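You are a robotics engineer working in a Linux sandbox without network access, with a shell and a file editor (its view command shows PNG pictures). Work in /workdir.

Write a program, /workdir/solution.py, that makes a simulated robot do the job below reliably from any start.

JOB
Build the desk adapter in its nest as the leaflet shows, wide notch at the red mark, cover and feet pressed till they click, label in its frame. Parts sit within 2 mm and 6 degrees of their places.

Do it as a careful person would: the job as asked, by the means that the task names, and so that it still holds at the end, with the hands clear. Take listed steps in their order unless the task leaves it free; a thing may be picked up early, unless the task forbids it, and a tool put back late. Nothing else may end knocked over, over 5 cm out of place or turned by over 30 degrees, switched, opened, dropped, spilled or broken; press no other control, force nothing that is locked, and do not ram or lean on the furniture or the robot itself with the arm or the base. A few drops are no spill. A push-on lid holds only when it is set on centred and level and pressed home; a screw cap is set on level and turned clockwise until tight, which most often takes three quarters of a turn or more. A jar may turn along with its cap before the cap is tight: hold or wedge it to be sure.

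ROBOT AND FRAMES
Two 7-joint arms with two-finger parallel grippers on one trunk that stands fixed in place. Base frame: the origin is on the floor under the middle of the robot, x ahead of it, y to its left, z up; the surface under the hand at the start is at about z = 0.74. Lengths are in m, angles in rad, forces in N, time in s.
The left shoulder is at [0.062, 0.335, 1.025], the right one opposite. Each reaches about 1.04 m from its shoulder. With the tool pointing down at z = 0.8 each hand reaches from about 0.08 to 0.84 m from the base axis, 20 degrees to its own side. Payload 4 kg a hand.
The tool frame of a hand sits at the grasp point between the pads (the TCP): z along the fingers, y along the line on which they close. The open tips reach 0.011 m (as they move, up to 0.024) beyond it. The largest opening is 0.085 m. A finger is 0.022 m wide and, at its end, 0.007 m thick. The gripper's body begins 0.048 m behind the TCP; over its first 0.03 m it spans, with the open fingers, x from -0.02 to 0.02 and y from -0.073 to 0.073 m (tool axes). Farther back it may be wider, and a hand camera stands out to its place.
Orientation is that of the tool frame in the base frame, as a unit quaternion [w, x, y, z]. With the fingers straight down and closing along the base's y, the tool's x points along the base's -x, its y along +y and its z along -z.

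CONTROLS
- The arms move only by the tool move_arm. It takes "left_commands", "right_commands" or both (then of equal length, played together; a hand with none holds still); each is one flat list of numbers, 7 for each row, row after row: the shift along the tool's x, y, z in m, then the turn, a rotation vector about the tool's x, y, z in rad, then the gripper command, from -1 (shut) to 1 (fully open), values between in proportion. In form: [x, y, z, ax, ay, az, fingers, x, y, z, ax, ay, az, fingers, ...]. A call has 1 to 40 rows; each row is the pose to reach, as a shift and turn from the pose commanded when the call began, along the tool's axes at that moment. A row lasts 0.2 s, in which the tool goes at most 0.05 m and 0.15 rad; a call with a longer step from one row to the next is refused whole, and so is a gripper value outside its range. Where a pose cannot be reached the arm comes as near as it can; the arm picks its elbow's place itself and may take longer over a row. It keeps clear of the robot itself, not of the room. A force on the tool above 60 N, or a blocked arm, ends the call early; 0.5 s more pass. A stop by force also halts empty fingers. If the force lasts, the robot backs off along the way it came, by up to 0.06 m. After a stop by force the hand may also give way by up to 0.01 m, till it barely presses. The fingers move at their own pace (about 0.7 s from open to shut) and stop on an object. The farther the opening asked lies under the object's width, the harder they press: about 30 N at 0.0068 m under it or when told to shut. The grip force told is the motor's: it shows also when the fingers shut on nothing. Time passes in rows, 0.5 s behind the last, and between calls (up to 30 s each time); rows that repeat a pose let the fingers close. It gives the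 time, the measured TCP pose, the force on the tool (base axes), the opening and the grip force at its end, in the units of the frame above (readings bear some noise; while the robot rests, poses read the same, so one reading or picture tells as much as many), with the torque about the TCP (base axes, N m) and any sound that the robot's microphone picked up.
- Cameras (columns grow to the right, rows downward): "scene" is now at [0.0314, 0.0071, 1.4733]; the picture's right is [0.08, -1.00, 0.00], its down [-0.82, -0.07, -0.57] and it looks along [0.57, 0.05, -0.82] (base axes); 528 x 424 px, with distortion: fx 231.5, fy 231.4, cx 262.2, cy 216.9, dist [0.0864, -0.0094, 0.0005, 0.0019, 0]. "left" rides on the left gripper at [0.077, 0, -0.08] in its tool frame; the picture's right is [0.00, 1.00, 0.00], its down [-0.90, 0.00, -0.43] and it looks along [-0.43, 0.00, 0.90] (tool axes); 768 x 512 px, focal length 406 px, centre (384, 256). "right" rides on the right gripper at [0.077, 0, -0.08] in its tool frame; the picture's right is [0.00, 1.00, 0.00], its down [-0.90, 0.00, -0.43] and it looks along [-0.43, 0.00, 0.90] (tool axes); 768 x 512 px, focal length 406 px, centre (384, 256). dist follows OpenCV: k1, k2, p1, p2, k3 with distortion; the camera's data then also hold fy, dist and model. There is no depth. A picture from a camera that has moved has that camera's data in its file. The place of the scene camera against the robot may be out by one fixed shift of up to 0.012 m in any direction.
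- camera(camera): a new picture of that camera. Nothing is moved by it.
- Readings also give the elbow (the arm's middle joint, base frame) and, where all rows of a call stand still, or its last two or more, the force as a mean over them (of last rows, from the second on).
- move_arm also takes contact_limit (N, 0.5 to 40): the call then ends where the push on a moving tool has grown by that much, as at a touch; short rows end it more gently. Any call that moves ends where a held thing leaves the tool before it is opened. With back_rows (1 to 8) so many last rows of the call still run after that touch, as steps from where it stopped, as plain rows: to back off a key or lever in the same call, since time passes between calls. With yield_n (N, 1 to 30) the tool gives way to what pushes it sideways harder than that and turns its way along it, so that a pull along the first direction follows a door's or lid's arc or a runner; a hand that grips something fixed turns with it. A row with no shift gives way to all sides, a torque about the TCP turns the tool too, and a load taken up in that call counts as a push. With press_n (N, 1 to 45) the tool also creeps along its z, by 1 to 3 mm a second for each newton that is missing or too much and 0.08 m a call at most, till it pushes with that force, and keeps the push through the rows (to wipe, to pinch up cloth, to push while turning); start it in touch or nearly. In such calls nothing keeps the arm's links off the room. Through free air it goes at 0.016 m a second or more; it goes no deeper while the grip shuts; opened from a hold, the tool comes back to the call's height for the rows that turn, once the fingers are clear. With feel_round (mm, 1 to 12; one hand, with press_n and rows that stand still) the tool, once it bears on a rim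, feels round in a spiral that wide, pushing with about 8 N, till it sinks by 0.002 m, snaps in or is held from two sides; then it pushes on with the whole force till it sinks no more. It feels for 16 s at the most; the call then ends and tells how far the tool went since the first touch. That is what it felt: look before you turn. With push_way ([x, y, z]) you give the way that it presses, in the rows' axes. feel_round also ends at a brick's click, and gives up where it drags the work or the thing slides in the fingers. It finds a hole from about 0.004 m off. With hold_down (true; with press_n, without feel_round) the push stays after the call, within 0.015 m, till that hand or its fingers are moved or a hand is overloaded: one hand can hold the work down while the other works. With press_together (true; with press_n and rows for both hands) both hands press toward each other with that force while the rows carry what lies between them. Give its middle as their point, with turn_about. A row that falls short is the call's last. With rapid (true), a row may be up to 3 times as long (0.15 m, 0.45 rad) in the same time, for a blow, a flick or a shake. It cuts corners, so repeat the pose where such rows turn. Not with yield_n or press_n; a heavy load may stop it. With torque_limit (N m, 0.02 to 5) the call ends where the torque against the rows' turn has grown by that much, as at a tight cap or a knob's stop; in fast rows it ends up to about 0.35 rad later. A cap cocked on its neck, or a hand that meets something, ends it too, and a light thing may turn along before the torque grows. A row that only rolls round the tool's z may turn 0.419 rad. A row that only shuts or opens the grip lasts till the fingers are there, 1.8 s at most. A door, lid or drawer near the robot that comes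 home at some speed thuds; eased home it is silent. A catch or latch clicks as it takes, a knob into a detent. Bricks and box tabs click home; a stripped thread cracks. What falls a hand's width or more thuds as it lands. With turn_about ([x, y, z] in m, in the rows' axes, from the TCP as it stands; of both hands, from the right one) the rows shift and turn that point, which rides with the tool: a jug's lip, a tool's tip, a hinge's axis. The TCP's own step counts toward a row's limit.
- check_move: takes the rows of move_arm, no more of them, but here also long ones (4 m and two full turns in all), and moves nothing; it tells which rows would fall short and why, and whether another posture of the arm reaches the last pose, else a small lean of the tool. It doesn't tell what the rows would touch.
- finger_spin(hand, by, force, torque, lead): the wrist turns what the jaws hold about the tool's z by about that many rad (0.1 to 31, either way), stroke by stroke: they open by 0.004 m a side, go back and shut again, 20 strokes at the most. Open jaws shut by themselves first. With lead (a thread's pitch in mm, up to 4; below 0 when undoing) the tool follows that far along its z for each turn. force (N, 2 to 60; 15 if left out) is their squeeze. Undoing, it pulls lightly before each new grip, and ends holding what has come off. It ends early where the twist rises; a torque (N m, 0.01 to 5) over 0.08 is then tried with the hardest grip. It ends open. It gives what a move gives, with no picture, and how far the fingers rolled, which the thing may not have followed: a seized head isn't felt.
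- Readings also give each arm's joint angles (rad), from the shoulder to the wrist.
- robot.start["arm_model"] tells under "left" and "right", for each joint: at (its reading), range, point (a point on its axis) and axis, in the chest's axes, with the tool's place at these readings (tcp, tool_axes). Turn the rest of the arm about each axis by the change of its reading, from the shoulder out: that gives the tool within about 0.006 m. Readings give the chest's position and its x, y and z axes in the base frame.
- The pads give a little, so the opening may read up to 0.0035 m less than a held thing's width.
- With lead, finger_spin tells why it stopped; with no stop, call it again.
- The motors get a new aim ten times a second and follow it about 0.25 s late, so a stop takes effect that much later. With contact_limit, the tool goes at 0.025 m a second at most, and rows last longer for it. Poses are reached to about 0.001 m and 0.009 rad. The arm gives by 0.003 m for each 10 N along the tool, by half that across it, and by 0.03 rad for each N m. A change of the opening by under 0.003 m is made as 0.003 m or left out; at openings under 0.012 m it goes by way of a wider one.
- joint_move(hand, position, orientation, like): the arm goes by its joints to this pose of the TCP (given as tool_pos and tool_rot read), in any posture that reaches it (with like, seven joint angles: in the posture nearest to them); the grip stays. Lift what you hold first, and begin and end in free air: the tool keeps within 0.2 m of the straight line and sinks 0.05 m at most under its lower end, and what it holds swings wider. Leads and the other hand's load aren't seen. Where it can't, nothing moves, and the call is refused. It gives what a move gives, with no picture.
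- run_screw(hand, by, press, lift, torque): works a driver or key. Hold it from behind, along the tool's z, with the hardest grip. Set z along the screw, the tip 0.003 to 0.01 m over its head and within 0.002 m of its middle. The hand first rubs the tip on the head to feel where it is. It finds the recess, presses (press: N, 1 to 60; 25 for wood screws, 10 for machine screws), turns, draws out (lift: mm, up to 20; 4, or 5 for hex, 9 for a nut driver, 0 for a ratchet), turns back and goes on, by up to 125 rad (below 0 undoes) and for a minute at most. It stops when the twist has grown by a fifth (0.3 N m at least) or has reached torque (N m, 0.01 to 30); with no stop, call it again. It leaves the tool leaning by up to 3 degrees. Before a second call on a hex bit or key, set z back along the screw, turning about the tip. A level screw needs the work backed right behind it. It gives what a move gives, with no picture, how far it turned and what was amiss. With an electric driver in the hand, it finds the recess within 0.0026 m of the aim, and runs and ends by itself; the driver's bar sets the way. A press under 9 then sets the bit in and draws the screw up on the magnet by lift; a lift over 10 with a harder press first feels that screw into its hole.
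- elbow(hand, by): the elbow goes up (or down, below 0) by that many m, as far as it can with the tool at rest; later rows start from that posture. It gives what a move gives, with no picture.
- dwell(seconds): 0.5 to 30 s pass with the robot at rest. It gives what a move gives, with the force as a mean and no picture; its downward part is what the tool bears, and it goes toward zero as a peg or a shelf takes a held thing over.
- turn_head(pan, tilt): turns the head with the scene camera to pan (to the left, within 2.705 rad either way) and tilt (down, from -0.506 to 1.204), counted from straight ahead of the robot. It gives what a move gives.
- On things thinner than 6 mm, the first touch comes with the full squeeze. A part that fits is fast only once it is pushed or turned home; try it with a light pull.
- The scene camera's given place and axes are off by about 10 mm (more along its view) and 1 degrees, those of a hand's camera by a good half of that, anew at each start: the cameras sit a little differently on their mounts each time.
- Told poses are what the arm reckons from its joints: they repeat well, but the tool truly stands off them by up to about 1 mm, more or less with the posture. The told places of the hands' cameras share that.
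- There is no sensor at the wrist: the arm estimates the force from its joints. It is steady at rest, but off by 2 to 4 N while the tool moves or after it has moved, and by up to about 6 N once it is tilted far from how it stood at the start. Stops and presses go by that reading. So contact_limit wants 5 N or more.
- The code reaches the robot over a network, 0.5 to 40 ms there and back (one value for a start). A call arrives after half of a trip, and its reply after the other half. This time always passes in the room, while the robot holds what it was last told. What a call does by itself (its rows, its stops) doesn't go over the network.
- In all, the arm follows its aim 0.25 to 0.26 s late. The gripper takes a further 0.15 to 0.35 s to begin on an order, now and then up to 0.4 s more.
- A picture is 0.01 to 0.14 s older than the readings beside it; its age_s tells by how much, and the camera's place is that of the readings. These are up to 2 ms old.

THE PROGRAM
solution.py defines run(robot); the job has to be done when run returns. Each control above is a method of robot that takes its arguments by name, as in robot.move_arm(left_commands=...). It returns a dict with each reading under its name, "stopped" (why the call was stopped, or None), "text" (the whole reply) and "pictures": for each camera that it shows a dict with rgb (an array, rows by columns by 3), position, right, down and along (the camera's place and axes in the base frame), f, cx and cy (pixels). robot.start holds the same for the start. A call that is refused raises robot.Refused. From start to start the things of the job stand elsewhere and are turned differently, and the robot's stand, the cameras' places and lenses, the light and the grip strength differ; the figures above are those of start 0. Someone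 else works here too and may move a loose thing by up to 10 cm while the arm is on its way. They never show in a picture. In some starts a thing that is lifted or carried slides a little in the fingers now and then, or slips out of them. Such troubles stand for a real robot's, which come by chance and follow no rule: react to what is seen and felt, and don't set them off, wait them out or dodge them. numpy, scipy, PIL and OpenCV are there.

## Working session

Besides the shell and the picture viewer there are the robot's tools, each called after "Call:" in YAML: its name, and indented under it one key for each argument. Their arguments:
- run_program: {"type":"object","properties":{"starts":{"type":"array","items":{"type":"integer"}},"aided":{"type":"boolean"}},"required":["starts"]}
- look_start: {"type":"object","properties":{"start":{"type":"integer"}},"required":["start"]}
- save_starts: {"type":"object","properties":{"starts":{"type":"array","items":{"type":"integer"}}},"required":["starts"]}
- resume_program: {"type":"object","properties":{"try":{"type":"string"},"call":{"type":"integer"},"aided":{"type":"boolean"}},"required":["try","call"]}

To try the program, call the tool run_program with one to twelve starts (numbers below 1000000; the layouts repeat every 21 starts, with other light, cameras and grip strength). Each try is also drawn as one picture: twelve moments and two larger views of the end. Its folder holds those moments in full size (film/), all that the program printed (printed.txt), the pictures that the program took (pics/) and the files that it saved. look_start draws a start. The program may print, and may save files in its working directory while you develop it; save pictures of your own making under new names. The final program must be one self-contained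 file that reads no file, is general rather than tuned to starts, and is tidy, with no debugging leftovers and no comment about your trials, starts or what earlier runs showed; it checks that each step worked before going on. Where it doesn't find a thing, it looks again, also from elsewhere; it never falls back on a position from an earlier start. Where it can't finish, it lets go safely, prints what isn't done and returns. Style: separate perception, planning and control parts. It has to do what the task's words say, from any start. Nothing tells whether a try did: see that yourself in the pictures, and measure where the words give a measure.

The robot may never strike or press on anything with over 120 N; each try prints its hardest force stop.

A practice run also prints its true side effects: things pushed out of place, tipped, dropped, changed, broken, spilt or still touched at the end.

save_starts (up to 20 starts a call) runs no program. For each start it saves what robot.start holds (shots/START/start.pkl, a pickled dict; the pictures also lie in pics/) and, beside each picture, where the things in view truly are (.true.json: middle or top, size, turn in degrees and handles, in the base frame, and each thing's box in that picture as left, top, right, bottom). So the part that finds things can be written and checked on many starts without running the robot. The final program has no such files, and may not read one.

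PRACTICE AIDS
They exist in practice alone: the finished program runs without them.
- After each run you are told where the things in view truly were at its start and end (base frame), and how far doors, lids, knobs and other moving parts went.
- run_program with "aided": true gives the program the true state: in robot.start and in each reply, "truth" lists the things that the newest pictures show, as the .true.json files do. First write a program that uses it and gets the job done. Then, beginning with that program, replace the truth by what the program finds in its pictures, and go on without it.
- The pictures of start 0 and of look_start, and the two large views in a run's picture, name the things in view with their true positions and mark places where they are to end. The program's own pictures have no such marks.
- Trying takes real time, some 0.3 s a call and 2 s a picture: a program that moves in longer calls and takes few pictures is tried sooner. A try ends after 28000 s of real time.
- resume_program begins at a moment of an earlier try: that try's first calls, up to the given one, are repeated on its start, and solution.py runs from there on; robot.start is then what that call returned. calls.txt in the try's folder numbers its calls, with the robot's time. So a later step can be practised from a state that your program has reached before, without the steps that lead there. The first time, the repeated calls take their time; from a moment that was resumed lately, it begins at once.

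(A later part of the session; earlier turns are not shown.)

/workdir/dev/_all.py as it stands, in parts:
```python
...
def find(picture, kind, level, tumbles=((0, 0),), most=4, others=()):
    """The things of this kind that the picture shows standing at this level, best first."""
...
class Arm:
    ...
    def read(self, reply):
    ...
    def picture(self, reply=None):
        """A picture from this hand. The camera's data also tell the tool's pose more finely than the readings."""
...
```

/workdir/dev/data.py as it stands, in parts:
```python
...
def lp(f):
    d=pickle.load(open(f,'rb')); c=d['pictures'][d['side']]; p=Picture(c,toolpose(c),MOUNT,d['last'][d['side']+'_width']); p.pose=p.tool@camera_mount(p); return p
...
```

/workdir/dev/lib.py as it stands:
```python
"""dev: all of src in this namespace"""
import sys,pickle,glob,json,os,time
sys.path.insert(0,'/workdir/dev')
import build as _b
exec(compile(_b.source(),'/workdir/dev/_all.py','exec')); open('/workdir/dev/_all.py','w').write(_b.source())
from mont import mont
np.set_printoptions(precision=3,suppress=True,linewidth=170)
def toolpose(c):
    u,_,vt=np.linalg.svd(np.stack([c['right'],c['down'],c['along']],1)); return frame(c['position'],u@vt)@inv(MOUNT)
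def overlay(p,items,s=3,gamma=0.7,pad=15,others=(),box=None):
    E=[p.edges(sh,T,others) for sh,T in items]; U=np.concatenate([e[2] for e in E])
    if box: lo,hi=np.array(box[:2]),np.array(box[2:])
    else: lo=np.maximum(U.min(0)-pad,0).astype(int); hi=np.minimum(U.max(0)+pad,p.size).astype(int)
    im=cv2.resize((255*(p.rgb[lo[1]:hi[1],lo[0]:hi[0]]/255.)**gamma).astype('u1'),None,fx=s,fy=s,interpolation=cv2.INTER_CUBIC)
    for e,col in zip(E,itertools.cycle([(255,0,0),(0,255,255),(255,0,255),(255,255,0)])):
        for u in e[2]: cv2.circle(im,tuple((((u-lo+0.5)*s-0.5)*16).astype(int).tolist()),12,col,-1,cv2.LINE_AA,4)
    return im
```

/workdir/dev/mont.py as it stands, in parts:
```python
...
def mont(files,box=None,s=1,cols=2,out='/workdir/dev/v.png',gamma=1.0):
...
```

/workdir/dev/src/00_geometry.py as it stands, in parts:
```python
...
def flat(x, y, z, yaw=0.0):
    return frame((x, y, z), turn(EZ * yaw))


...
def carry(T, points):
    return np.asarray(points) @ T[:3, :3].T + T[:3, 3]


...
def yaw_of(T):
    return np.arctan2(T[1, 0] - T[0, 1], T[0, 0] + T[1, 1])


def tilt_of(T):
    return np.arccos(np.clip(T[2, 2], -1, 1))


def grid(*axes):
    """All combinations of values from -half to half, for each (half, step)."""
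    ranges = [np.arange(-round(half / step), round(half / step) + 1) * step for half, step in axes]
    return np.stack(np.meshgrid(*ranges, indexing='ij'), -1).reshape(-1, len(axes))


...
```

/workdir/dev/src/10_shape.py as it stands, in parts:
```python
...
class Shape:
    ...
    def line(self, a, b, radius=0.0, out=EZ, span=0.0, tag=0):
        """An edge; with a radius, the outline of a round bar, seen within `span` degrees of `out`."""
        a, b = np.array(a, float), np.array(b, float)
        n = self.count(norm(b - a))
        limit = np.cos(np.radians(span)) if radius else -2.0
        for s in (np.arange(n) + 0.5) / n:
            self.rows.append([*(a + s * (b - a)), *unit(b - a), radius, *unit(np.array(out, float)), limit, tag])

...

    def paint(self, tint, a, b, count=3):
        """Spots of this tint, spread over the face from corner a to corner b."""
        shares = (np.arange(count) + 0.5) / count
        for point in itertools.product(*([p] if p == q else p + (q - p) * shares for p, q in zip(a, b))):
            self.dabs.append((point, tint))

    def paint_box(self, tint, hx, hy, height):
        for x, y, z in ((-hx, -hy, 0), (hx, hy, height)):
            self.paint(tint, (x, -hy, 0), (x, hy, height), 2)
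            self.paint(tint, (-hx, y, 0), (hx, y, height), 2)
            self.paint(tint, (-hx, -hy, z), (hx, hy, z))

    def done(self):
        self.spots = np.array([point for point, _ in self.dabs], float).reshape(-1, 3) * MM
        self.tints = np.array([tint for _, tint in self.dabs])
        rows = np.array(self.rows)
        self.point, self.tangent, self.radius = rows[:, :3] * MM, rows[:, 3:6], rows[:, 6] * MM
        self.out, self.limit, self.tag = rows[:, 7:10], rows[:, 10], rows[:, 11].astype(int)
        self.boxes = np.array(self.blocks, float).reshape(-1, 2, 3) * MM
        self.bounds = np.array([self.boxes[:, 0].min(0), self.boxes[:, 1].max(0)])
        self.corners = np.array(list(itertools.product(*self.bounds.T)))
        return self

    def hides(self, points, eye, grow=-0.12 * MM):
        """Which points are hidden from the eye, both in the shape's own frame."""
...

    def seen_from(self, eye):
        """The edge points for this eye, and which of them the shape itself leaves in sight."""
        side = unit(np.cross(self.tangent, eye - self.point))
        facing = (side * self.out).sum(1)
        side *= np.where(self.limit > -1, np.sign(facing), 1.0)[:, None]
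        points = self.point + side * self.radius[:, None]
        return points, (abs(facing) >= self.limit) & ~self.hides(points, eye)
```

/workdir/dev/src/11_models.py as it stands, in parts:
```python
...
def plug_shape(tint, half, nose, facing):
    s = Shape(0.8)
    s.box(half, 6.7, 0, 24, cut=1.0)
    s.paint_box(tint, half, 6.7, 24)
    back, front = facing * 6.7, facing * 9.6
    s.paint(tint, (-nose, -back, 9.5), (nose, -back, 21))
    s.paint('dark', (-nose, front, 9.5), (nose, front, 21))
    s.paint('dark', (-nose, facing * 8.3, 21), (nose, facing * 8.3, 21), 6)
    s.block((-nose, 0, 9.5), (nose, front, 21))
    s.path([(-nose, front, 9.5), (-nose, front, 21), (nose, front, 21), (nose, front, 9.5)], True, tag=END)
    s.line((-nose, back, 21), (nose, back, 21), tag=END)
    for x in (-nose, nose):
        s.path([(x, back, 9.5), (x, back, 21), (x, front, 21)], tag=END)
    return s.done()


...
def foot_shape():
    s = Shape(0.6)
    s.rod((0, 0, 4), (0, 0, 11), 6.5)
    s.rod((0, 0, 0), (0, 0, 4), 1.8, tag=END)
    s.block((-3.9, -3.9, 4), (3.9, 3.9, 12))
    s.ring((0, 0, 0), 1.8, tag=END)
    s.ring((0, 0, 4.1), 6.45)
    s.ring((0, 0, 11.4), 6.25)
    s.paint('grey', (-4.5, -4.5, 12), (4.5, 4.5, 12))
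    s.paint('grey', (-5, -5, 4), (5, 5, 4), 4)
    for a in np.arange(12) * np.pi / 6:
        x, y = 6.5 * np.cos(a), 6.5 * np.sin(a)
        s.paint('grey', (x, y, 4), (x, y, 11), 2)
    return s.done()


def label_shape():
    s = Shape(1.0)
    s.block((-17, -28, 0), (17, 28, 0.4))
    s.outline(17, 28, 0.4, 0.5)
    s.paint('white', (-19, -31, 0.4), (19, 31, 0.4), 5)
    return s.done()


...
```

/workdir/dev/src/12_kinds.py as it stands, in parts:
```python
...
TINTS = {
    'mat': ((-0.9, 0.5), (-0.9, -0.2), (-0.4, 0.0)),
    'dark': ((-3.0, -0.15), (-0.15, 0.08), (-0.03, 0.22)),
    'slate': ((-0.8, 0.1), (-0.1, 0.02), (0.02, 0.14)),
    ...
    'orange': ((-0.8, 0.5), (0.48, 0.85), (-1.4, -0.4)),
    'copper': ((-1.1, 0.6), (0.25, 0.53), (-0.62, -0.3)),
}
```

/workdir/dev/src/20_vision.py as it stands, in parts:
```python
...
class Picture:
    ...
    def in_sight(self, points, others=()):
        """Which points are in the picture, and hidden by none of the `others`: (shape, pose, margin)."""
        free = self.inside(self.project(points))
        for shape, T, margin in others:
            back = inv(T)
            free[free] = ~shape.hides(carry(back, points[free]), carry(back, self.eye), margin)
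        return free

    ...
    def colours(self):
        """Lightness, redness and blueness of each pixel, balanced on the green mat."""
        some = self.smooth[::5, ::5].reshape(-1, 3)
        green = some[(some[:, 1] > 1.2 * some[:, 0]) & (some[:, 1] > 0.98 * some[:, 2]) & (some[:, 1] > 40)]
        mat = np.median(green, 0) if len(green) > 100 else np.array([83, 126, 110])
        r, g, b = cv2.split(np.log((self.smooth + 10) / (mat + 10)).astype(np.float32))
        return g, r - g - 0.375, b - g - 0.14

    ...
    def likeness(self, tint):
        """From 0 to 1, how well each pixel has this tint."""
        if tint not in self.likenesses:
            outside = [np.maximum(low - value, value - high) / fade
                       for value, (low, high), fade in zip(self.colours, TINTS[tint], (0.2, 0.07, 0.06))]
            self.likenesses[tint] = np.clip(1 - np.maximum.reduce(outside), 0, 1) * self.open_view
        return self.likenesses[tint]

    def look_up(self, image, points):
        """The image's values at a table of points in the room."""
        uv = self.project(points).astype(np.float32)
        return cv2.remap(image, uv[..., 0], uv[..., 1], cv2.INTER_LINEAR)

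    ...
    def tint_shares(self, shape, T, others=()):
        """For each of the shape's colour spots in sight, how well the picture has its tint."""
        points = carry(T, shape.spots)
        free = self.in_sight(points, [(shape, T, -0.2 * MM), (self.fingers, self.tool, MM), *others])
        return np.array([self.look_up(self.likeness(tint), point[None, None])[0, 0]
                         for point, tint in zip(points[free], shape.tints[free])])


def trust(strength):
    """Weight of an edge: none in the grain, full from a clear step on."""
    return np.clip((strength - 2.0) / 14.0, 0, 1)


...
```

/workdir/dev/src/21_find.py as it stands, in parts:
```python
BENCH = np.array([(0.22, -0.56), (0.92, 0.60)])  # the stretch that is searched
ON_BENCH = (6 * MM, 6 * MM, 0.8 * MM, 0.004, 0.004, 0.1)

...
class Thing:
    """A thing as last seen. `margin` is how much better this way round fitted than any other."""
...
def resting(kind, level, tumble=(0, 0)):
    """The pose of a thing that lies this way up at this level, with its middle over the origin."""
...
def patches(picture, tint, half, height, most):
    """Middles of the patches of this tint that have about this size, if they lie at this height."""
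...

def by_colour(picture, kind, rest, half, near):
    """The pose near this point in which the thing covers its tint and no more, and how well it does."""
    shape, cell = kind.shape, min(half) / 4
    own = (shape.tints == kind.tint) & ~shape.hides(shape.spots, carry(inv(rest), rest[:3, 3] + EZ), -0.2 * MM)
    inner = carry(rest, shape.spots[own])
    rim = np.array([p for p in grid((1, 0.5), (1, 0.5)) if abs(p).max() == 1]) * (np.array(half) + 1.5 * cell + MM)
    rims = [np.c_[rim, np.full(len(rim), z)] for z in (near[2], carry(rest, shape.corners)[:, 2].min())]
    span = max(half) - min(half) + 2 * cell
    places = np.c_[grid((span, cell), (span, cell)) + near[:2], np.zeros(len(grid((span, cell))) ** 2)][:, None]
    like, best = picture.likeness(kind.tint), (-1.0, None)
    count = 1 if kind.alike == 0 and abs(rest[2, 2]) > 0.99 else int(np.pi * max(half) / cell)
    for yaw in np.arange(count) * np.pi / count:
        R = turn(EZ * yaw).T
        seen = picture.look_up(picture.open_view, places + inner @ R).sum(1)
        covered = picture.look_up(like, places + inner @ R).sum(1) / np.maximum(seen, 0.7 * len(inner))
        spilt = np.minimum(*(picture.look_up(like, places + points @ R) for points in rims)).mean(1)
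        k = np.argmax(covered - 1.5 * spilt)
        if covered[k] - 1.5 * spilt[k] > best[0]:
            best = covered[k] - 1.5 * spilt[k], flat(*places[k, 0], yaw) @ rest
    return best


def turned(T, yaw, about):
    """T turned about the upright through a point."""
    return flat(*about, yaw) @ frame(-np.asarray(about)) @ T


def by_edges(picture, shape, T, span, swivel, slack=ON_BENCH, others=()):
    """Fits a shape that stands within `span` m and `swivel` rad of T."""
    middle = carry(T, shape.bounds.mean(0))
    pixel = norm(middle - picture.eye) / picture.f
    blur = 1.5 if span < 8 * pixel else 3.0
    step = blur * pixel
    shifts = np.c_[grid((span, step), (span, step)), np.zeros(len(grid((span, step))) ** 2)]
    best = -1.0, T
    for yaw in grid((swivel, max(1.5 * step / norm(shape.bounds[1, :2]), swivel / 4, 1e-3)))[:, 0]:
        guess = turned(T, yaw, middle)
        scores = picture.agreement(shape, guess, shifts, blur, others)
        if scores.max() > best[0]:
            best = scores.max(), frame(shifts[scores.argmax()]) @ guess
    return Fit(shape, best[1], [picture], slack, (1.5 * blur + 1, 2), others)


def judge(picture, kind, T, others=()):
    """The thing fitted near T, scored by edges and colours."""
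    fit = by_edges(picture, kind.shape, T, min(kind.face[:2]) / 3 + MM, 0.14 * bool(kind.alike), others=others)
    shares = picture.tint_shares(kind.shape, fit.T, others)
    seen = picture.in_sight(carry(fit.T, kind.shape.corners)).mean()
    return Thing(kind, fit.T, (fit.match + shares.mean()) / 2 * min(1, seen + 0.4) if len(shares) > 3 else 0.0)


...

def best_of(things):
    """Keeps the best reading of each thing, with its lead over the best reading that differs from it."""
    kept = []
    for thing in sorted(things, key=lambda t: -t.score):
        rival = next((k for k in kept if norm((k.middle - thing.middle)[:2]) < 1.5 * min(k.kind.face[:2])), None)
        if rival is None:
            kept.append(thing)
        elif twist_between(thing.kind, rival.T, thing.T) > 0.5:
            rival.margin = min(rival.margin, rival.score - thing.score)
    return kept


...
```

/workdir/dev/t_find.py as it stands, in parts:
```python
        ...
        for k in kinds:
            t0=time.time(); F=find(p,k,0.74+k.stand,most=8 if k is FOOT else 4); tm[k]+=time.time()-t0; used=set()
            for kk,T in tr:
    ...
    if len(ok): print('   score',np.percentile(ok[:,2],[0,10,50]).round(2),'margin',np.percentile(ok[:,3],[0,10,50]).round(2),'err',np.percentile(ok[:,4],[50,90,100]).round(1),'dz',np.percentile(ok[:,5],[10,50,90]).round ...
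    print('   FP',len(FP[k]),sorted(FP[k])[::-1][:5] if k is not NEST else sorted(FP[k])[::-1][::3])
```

```bash
cd /workdir/dev; cat > t2.py <<'EOF'
from data import *
r='/workdir/runs/006_start0/'; ims=[]
for n,k in [('block0',BLOCK),('block1',BLOCK),('block2',BLOCK),('block0',INLET),('block1',INLET),('block2',INLET),('can0',CAN),('can1',CAN),('chan0',CHANNEL),('chan1',CHANNEL),('foot0',FOOT),('label1',FOOT),('label1',LABEL),('label0',FEEDER),('nest2',PAD)]:
    p=lp(r+n+'.pkl'); F=find(p,k,0.74+k.stand)
    if not F: print(n,k.name,'none'); continue
    f=F[0]; print(n,k.name,f.T[:3,3]*1e3,round(yaw_of(f.T)/DEG,1),round(f.score,2),round(f.margin,2),p.tint_shares(k.shape,f.T).mean())
    im=overlay(p,[(k.shape,f.T)],s=4,pad=10); s=360/max(im.shape); ims.append(cv2.resize(im,None,fx=s,fy=s,interpolation=cv2.INTER_AREA))
mont(ims,cols=5)
EOF
python t2.py
```

```text
block0 output block [737.074 -70.786 739.608] 152.5 0.84 0.06 0.8545511
block1 output block [737.227 -71.606 737.923] 152.4 0.64 0.06 0.5470484
block2 output block [736.912 -70.091 740.543] 152.5 0.68 0.16 0.5738567
block0 inlet [738.232  28.333 738.652] 6.6 0.54 0.18 0.4975734
block1 inlet [ 805.549 -306.94   739.816] 1.1 0.43 0.01 0.78604615
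block2 inlet [ 834.055 -307.728  739.803] 1.6 0.42 0.02 0.7491115
can0 shield can [ 537.944 -196.39   738.805] -158.3 0.5 0.33 0.1614523
can1 shield can [ 538.459 -197.386  738.373] 21.7 0.98 0.23 1.0
chan0 shield channel [ 697.406 -167.203  740.046] 57.0 0.84 1.0 0.7913086
chan1 shield channel [ 697.654 -167.238  739.533] 57.0 0.86 1.0 1.0
foot0 rubber foot [717.9   369.825 740.516] 0.1 0.56 1.0 0.46473238
label1 rubber foot [503.2   225.444 739.3  ] 0.7 0.7 1.0 0.6629251
label1 label [529.034 361.224 816.084] 91.8 0.96 1.0 0.9368632
label0 label feeder [586.994 366.142 739.105] -88.8 0.64 0.12 0.68370897
nest2 thermal pad none
```

View /workdir/dev/v.png

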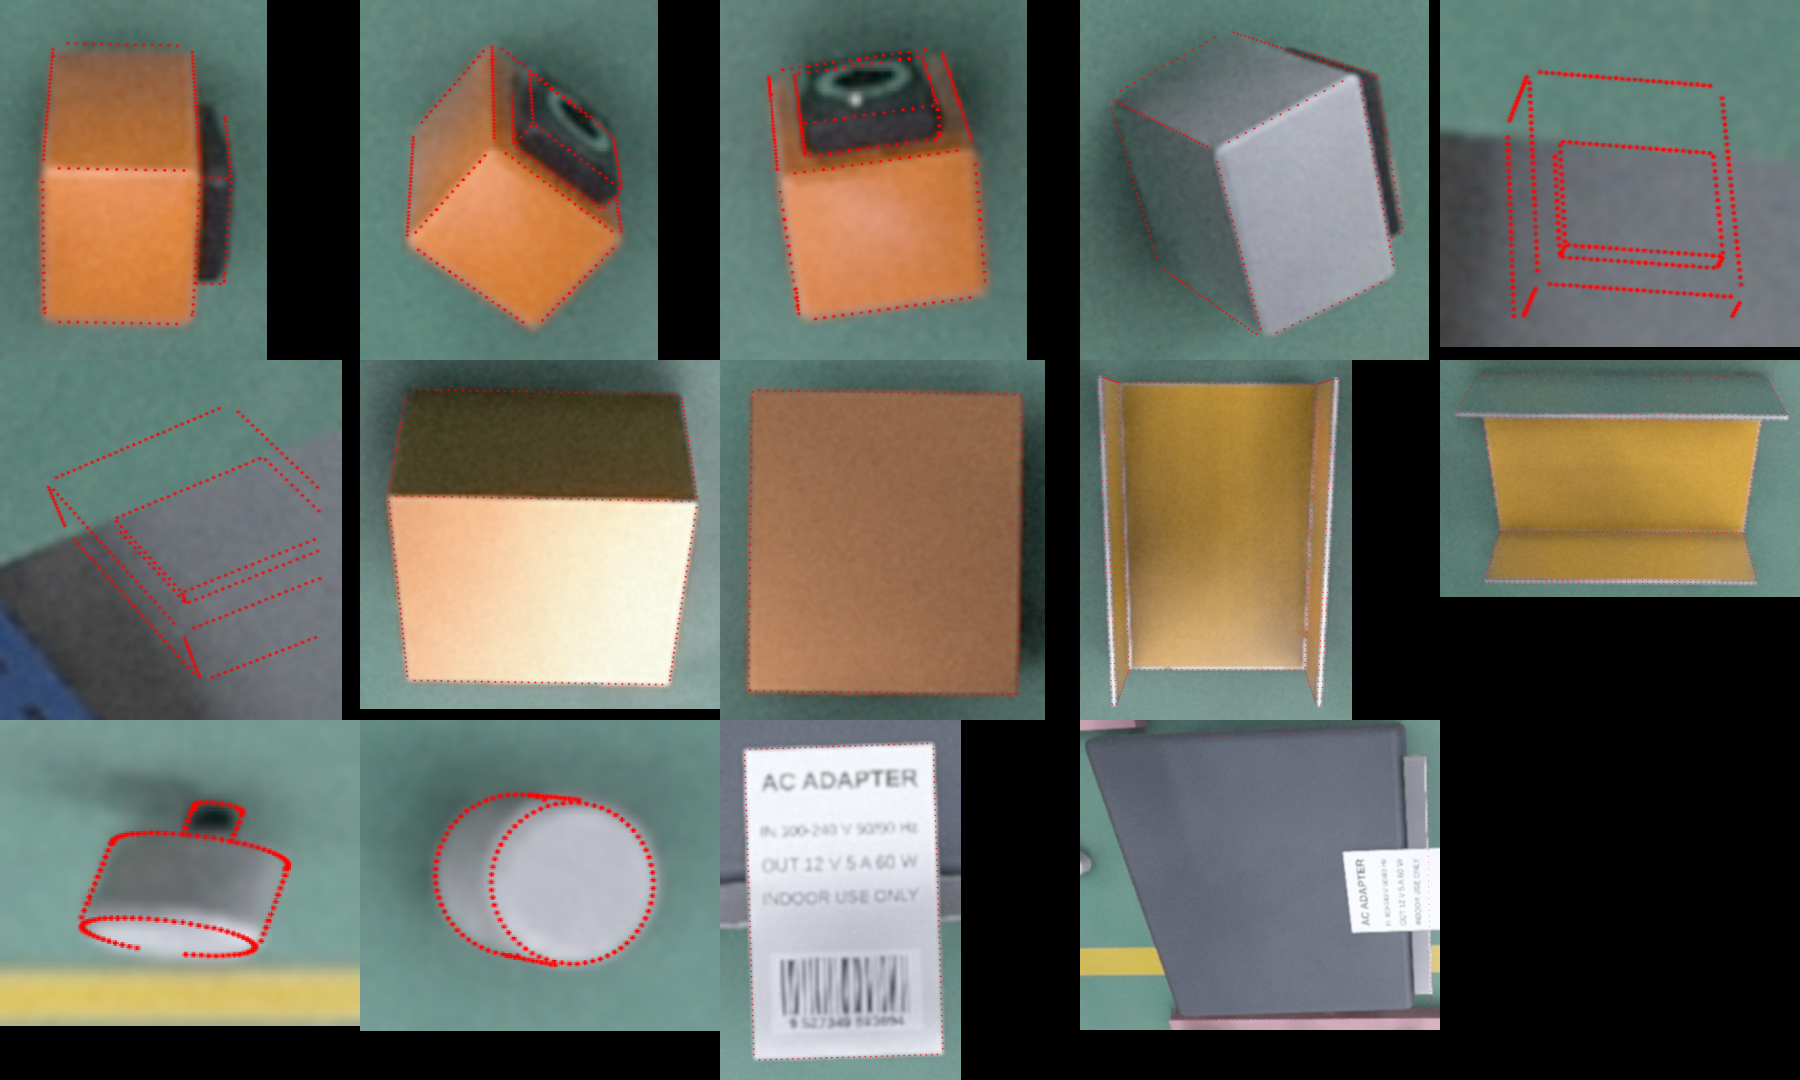

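```bash
cd /workdir/dev; python - <<'EOF'
p='src/10_shape.py'; s=open(p).read()
s=s.replace('''    def paint(self, tint, a, b, count=3):
        """Spots of this tint, spread over the face from corner a to corner b."""''','''    def paint(self, tint, a, b, count=3, normal=(0, 0, 0)):
        """Spots of this tint on the face from corner a to b; with a normal, they count only while it points up."""''')
s=s.replace("self.dabs.append((point, tint))","self.dabs.append((point, normal, tint))")
s=s.replace('''        for x, y, z in ((-hx, -hy, 0), (hx, hy, height)):
            self.paint(tint, (x, -hy, 0), (x, hy, height), 2)
            self.paint(tint, (-hx, y, 0), (hx, y, height), 2)
            self.paint(tint, (-hx, -hy, z), (hx, hy, z))
''','''        for k, z in ((-1, 0), (1, height)):
            self.paint(tint, (k * hx, -hy, 0), (k * hx, hy, height), 4, k * EX)
            self.paint(tint, (-hx, k * hy, 0), (hx, k * hy, height), 4, k * EY)
            self.paint(tint, (-hx, -hy, z), (hx, hy, z), 4, k * EZ)
''')
s=s.replace('''        self.spots = np.array([point for point, _ in self.dabs], float).reshape(-1, 3) * MM
        self.tints = np.array([tint for _, tint in self.dabs])
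''','''        spots, self.normals, self.tints = (np.array([dab[k] for dab in self.dabs]) for k in range(3))
        self.spots = spots * MM
''')
s=s.replace('''    def seen_from(self''','''    def shown_spots(self, T, eye):
        """Which colour spots count for this eye while the shape stands at T."""
        lit = (self.normals @ T[2, :3] > 0.5) | ~self.normals.any(1)
        return lit & ~self.hides(self.spots, carry(inv(T), eye), -0.2 * MM)

    def seen_from(self''')
open(p,'w').write(s)
p='src/11_models.py'; s=open(p).read()
s=s.replace('''    s.paint(tint, (-nose, -back, 9.5), (nose, -back, 21))
    s.paint('dark', (-nose, front, 9.5), (nose, front, 21))
    s.paint('dark', (-nose, facing * 8.3, 21), (nose, facing * 8.3, 21), 6)
''','''    s.paint('black', (-nose, front, 9.5), (nose, front, 21), 2)
    s.paint('black', (-nose, facing * 8.3, 21), (nose, facing * 8.3, 21), 6)
''')
s=s.replace('''    s.paint('grey', (-4.5, -4.5, 12), (4.5, 4.5, 12))
    s.paint('grey', (-5, -5, 4), (5, 5, 4), 4)
''','''    s.paint('grey', (-5, -5, 12), (5, 5, 12), 4, EZ)
    s.paint('grey', (-5, -5, 4), (5, 5, 4), 4, -EZ)
''').replace("s.paint('grey', (x, y, 4), (x, y, 11), 2)","s.paint('grey', (x, y, 4), (x, y, 11), 2, (np.cos(a), np.sin(a), 0))")
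s=s.replace("s.paint('white', (-19, -31, 0.4), (19, 31, 0.4), 5)","s.paint('white', (-17, -28, 0.4), (17, 28, 0.4), 5)")
open(p,'w').write(s)
p='src/12_kinds.py'; s=open(p).read()
s=s.replace("""    'mat': ((-0.9, 0.5), (-0.9, -0.2), (-0.4, 0.0)),
""","""    'mat': ((-1.2, 0.5), (-0.55, -0.17), (-0.3, -0.03)),
    'black': ((-3.0, -0.6), (-0.3, 0.2), (-0.2, 0.2)),
""").replace("'copper': ((-1.1, 0.6), (0.25, 0.53), (-0.62, -0.3))","'copper': ((-1.1, 0.8), (0.17, 0.53), (-0.62, -0.24))")
open(p,'w').write(s)
p='src/20_vision.py'; s=open(p).read()
s=s.replace('''        free = self.in_sight(points, [(shape, T, -0.2 * MM), (self.fingers, self.tool, MM), *others])
''','''        free = shape.shown_spots(T, self.eye) & self.in_sight(points, [(self.fingers, self.tool, MM), *others])
''')
s=s.replace('''

def trust(strength):''','''
    def bare_share(self, shape, T, others=()):
        """How much of the bench just round the shape shows the mat or its yellow line."""
        corners = carry(T, shape.corners)
        margin = 2 * MM + 4 * norm(T[:3, 3] - self.eye) / self.f
        (x, y), size, angle = cv2.minAreaRect(np.float32(corners[:, :2]))
        ring = carry(flat(x, y, corners[:, 2].min(), angle * DEG), RIM * [*np.array(size) / 2 + margin, 0])
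        ring = ring[self.in_sight(ring, [(shape, T, margin / 2), (self.fingers, self.tool, MM), *others])][None]
        if ring.shape[1] < 3:
            return 0.5
        return np.maximum(*(self.look_up(self.likeness(tint), ring) for tint in ('mat', 'yellow'))).mean()


RIM = np.array([(x, y, 0) for x, y in grid((1, 1 / 3), (1, 1 / 3)) if max(abs(x), abs(y)) > 0.9])


def trust(strength):''',1)
open(p,'w').write(s)
p='src/21_find.py'; s=open(p).read()
a,b=s.index('def by_colour'),s.index('def turned')
s=s[:a]+'''def by_colour(picture, kind, rest, half, near):
    """The pose near this point in which the thing covers its tint and no more, and how well it does."""
    shape, cell = kind.shape, min(half) / 4
    heights = carry(rest, shape.corners)[:, 2]
    rims = [RIM * [half[0] + 1.5 * cell + MM, half[1] + 1.5 * cell + MM, 0] + EZ * z for z in (heights.min(), heights.max())]
    span = max(half) - min(half) + 3 * cell
    places = (grid((span, cell), (span, cell), (0, 1)) + [*near[:2], 0])[:, None]
    like, best = picture.likeness(kind.tint), (-1.0, None)
    count = 1 if kind.alike == 0 and abs(rest[2, 2]) > 0.99 else int(np.pi * max(half) / cell)
    for yaw in np.arange(count) * np.pi / count:
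        shown = shape.shown_spots(flat(*near[:2], 0, yaw) @ rest, picture.eye) & (shape.tints == kind.tint)
        if shown.sum() < 3:
            continue
        inner = places + carry(flat(0, 0, 0, yaw) @ rest, shape.spots[shown])
        seen = np.maximum(picture.look_up(picture.open_view, inner).sum(1), 0.7 * shown.sum())
        spilt = np.minimum(*(picture.look_up(like, places + carry(flat(0, 0, 0, yaw), rim)) for rim in rims)).mean(1)
        scores = picture.look_up(like, inner).sum(1) / seen - 1.5 * spilt
        if scores.max() > best[0]:
            best = scores.max(), flat(*places[scores.argmax(), 0], yaw) @ rest
    return best


'''+s[b:]
s=s.replace('''    shifts = np.c_[grid((span, step), (span, step)), np.zeros(len(grid((span, step))) ** 2)]
''','''    shifts = grid((span, step), (span, step), (0, 1))
''')
a,b=s.index('def judge'),s.index('def best_of')
s=s[:a]+'''def judge(picture, kind, T, span, swivel, others=()):
    """The thing fitted near T, scored by its edges and colours."""
    fit = by_edges(picture, kind.shape, T, span, swivel, others=others)
    shares = picture.tint_shares(kind.shape, fit.T, others)
    seen = picture.in_sight(carry(fit.T, kind.shape.corners), [(picture.fingers, picture.tool, 0), *others]).mean()
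    return Thing(kind, fit.T, (fit.match + shares.mean()) / 2 * min(1, seen + 0.4) if len(shares) > 3 else 0.0)


def readings(picture, kind, T, span, others=()):
    """The thing fitted near T in each of the ways round that are easily taken for one another."""
    upright, middle = tilt_of(T) < 0.3, carry(T, EZ * kind.shape.bounds[1, 2] / 2)
    if kind.alike == 0 and abs(T[2, 2]) > 0.95:
        return [judge(picture, kind, T, span, 0, others)]
    ways = 12 if kind.tumbles else 4 if max(kind.face[:2]) < 1.3 * min(kind.face[:2]) else 2
    return [judge(picture, kind, turned(T, 2 * np.pi * k / ways, middle), span, 0.2, others)
            for k in range(ways // kind.alike if upright else ways)]


def find(picture, kind, level, tumbles=((0, 0),), most=4, others=(), on_mat=True):
    """The things of this kind that the picture shows standing at this level, best first."""
    things = []
    for tumble in tumbles:
        rest = resting(kind, level, tumble)
        corners = carry(rest, kind.shape.corners)
        *half, height = kind.face if tumble == (0, 0) else (*corners.max(0)[:2], corners[:, 2].max() - level)
        for near in patches(picture, kind.tint, half, level + height, 3 * most):
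            cover, T = by_colour(picture, kind, rest, half, near)
            if cover > 0.3 and (not on_mat or picture.bare_share(kind.shape, T, others) > 0.45):
                things += readings(picture, kind, T, min(half) / 3 + 2 * MM, others)
    return best_of(things)


'''+s[b:]
s=s.replace("ON_BENCH = (6 * MM, 6 * MM, 0.8 * MM,","ON_BENCH = (6 * MM, 6 * MM, 0.4 * MM,")
open(p,'w').write(s)
EOF
sed -i 's/most=8 if k is FOOT else 4)/most=8 if k is FOOT else 3,on_mat=not k.stand)/; s/sorted(FP\[k\])\[::-1\]\[::3\]/sorted(FP[k])[::-1][-8:]/' t_find.py; time python t_find.py
```

```text
lower shell 27 missed [] t 0.45
   score [0.74 0.81 0.9 ] margin [0.01 0.02 0.04] err [1.1 1.9 2.7] dz [-0.9 -0.4  0.1] twist 0.4 wrong []
   FP 129 [(0.69, 13, 0, 0.542, 0.162), (0.69, 9, 0, 0.594, 0.198), (0.69, 1, 0, 0.614, 0.128), (0.68, 17, 0, 0.458, 0.086), (0.68, 16, 0, 0.588, 0.163)]
shield channel 20 missed [] t 0.04
   score [0.67 0.69 0.78] margin [1. 1. 1.] err [1.2 2.4 3.5] dz [-0.7 -0.3  0.3] twist 0.5 wrong []
   FP 3 [(0.16, 14, 0, 0.805, 0.48), (0.15, 10, 0, 0.822, 0.334), (0.12, 19, 0, 0.88, 0.386)]
circuit board 24 missed [] t 0.22
   score [0.54 0.76 0.88] margin [0.05 0.15 0.2 ] err [1.8 3.2 4.4] dz [-0.1  0.5  1.1] twist 0.5 wrong [(8, 1, 0.09, 15), (17, 1, 0.05, 8)]
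   FP 100 [(0.71, 5, 0, 0.672, 0.572), (0.36, 1, 0, 0.816, 0.328), (0.35, 17, 1, 0.8, 0.361), (0.35, 12, 0, 0.72, 0.473), (0.35, 9, 0, 0.709, 0.428)]
inlet 29 missed [] t 0.61
   score [0.69 0.77 0.84] margin [0.   0.05 0.15] err [1.4 2.2 4.1] dz [-0.3 -0.1  0. ] twist 1.2 wrong [(14, 1, 0.07, 179)]
   FP 366 [(0.79, 25, 1, 0.801, 0.145), (0.72, 6, 1, 0.816, 0.174), (0.72, 3, 0, 0.455, 0.384), (0.71, 3, 1, 0.585, -0.327), (0.7, 25, 1, 0.794, 0.152)]
output block 28 missed [] t 0.15
   score [0.57 0.65 0.77] margin [0.   0.02 0.1 ] err [1.1 2.1 2.7] dz [-0.5 -0.1  0.2] twist 3.6 wrong [(3, 1, 0.15, 168), (6, 1, 0.19, 179), (13, 0, 0.0, 178), (15, 0, 0.02, 87), (15, 1, 0.03, 88), (16, 0, 0.06, 173), (16, 1, 0.01, 81), (17, 0, 0.1, 71), (21, 1, 0.02, 92)]
   FP 51 [(0.74, 5, 1, 0.731, 0.117), (0.7, 19, 0, 0.476, -0.047), (0.69, 19, 0, 0.468, -0.023), (0.69, 19, 0, 0.451, -0.03), (0.66, 17, 1, 0.782, -0.059)]
thermal pad 34 missed [] t 0.01
   score [0.82 0.83 0.91] margin [1. 1. 1.] err [1.4 3.5 4.8] dz [-0.2 -0.1  0.1] twist 0.6 wrong []
   FP 0 []
shield can 24 missed [] t 0.05
   score [0.88 0.9  0.93] margin [0.09 0.14 0.2 ] err [1.1 2.9 3.4] dz [-1.4 -0.9 -0.5] twist 0.5 wrong []
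   FP 44 [(0.72, 8, 0, 0.708, -0.022), (0.52, 5, 0, 0.652, -0.097), (0.44, 22, 0, 0.739, -0.194), (0.42, 5, 0, 0.717, -0.004), (0.42, 3, 1, 0.499, -0.142)]
label 22 missed [] t 0.2
   score [0.94 0.94 0.97] margin [1. 1. 1.] err [1.2 2.2 3.2] dz [1.1 1.3 1.8] twist 0.6 wrong []
   FP 353 [(0.85, 7, 1, 0.75, 0.136), (0.82, 21, 1, 0.768, -0.008), (0.82, 11, 1, 0.734, 0.089), (0.81, 25, 1, 0.738, 0.144), (0.81, 20, 0, 0.861, -0.099)]
cover 25 missed [] t 0.4
   score [0.83 0.85 0.9 ] margin [0. 0. 0.] err [1.  1.7 1.9] dz [-1.3 -0.8 -0.6] twist 0.5 wrong [(3, 0, 0.0, 179), (6, 0, 0.0, 179), (10, 0, 0.0, 179), (13, 0, 0.0, 179), (18, 1, 0.0, 179)]
   FP 144 [(0.76, 7, 1, 0.557, 0.022), (0.74, 6, 1, 0.537, -0.355), (0.72, 17, 1, 0.464, -0.073), (0.71, 14, 1, 0.581, -0.017), (0.71, 7, 0, 0.556, 0.025)]
rubber foot 103 missed [[1, 1], [16, 1], [20, 1], [22, 1]] t 0.06
   score [0.8  0.84 0.89] margin [1. 1. 1.] err [1.4 2.6 4.5] dz [-0.2 -0.1 -0. ] twist 0.1 wrong [(4, 1, 1.0, 179), (10, 0, 1.0, 179), (10, 1, 1.0, 179), (11, 0, 1.0, 179), (17, 1, 1.0, 179), (20, 0, 1.0, 179), (25, 0, 1.0, 179)]
   FP 356 [(0.8, 21, 1, 0.745, 0.029), (0.79, 15, 0, 0.508, 0.419), (0.79, 6, 0, 0.452, 0.268), (0.78, 21, 1, 0.807, -0.011), (0.78, 18, 0, 0.488, 0.233)]
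label feeder 15 missed [] t 0.17
   score [0.67 0.82 0.84] margin [0.   0.07 0.12] err [1.4 3.2 7.2] dz [-2.8 -2.  -1.4] twist 0.5 wrong [(15, 0, 0.0, 89)]
   FP 78 [(0.69, 22, 1, 0.687, -0.476), (0.69, 20, 1, 0.799, -0.47), (0.68, 7, 1, 0.675, -0.276), (0.64, 21, 1, 0.881, -0.375), (0.64, 11, 1, 0.816, -0.323)]
nest 0 missed [] t 0.13
   FP 87 [(0.22, 5, 0, 0.837, -0.057, 0.09, -156), (0.2, 20, 0, 0.771, 0.522, 0.04, -78), (0.2, 10, 0, 0.76, 0.561, 0.03, -5), (0.19, 4, 1, 0.962, -0.085, 0.02, -28), (0.17, 9, 0, 0.841, -0.103, 0.04, 23), (0.15, 14, 0, 0.46, 0.436, 0.02, 91), (0.14, 3, 1, 0.872, 0.246, 0.01, 171), (0.13, 3, 0, 0.448, 0.37, 0.01, 102)]
real	2m0.743s
user	2m0.270s
sys	0m0.484s
```

```bash
cd /workdir/dev; ls -la . src; wc -l src/*.py
```

```text
.:
total 5932
drwxr-xr-x 4 agent agent    4096 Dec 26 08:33 .
drwxr-xr-x 7 agent agent    4096 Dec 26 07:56 ..
drwxr-xr-x 2 agent agent    4096 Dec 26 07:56 __pycache__
-rw-r--r-- 1 agent agent   45184 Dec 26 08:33 _all.py
-rw-r--r-- 1 agent agent    1954 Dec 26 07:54 ba0.py
-rw-r--r-- 1 agent agent    3210 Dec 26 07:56 base.py
-rw-r--r-- 1 agent agent     419 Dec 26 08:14 build.py
-rw-r--r-- 1 agent agent    1271 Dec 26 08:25 col.py
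-rw-r--r-- 1 agent agent    1487 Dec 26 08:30 data.py
-rw-r--r-- 1 agent agent    1627 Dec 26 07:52 lay.py
-rw-r--r-- 1 agent agent    1102 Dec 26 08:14 lib.py
-rw-r--r-- 1 agent agent    3983 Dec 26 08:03 m_fing.py
-rw-r--r-- 1 agent agent    1308 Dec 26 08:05 m_fit.py
-rw-r--r-- 1 agent agent    2737 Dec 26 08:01 m_nest.py
-rw-r--r-- 1 agent agent    5982 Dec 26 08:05 m_parts.py
-rw-r--r-- 1 agent agent     787 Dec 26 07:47 mont.py
-rw-r--r-- 1 agent agent     931 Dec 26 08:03 nest_left.pk
-rw-r--r-- 1 agent agent     931 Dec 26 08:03 nest_right.pk
-rw-r--r-- 1 agent agent    3711 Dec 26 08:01 pfit.py
-rw-r--r-- 1 agent agent    1057 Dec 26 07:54 rect.py
-rw-r--r-- 1 agent agent 2771129 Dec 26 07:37 scenes.png
drwxr-xr-x 2 agent agent    4096 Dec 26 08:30 src
-rw-r--r-- 1 agent agent    1817 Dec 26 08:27 t1.py
-rw-r--r-- 1 agent agent     700 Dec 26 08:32 t2.py
-rw-r--r-- 1 agent agent    1741 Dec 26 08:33 t_find.py
-rw-r--r-- 1 agent agent     448 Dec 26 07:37 tab.py
-rw-r--r-- 1 agent agent   28086 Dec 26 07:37 tab.txt
-rw-r--r-- 1 agent agent 1357287 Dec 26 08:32 v.png
-rw-r--r-- 1 agent agent  484177 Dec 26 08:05 v2.png
-rw-r--r-- 1 agent agent 1242346 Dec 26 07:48 v3.png
-rw-r--r-- 1 agent agent   11904 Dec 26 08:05 vis.py
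-rw-r--r-- 1 agent agent     276 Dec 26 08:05 x0.pk
-rw-r--r-- 1 agent agent    2006 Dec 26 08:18 x_label1.py
-rw-r--r-- 1 agent agent     470 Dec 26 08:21 x_label2.py

src:
total 68
drwxr-xr-x 2 agent agent  4096 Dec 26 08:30 .
drwxr-xr-x 4 agent agent  4096 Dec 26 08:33 ..
-rw-r--r-- 1 agent agent  2951 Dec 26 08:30 00_geometry.py
-rw-r--r-- 1 agent agent  5743 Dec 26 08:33 10_shape.py
-rw-r--r-- 1 agent agent  8883 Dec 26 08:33 11_models.py
-rw-r--r-- 1 agent agent  2652 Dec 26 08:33 12_kinds.py
-rw-r--r-- 1 agent agent 10469 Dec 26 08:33 20_vision.py
-rw-r--r-- 1 agent agent  6595 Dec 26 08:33 21_find.py
-rw-r--r-- 1 agent agent  3546 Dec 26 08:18 40_linkage.py
-rw-r--r-- 1 agent agent  4331 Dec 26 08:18 60_arm.py
  111 src/00_geometry.py
  114 src/10_shape.py
  202 src/11_models.py
   48 src/12_kinds.py
  191 src/20_vision.py
  133 src/21_find.py
   64 src/40_linkage.py
   86 src/60_arm.py
  949 total
```

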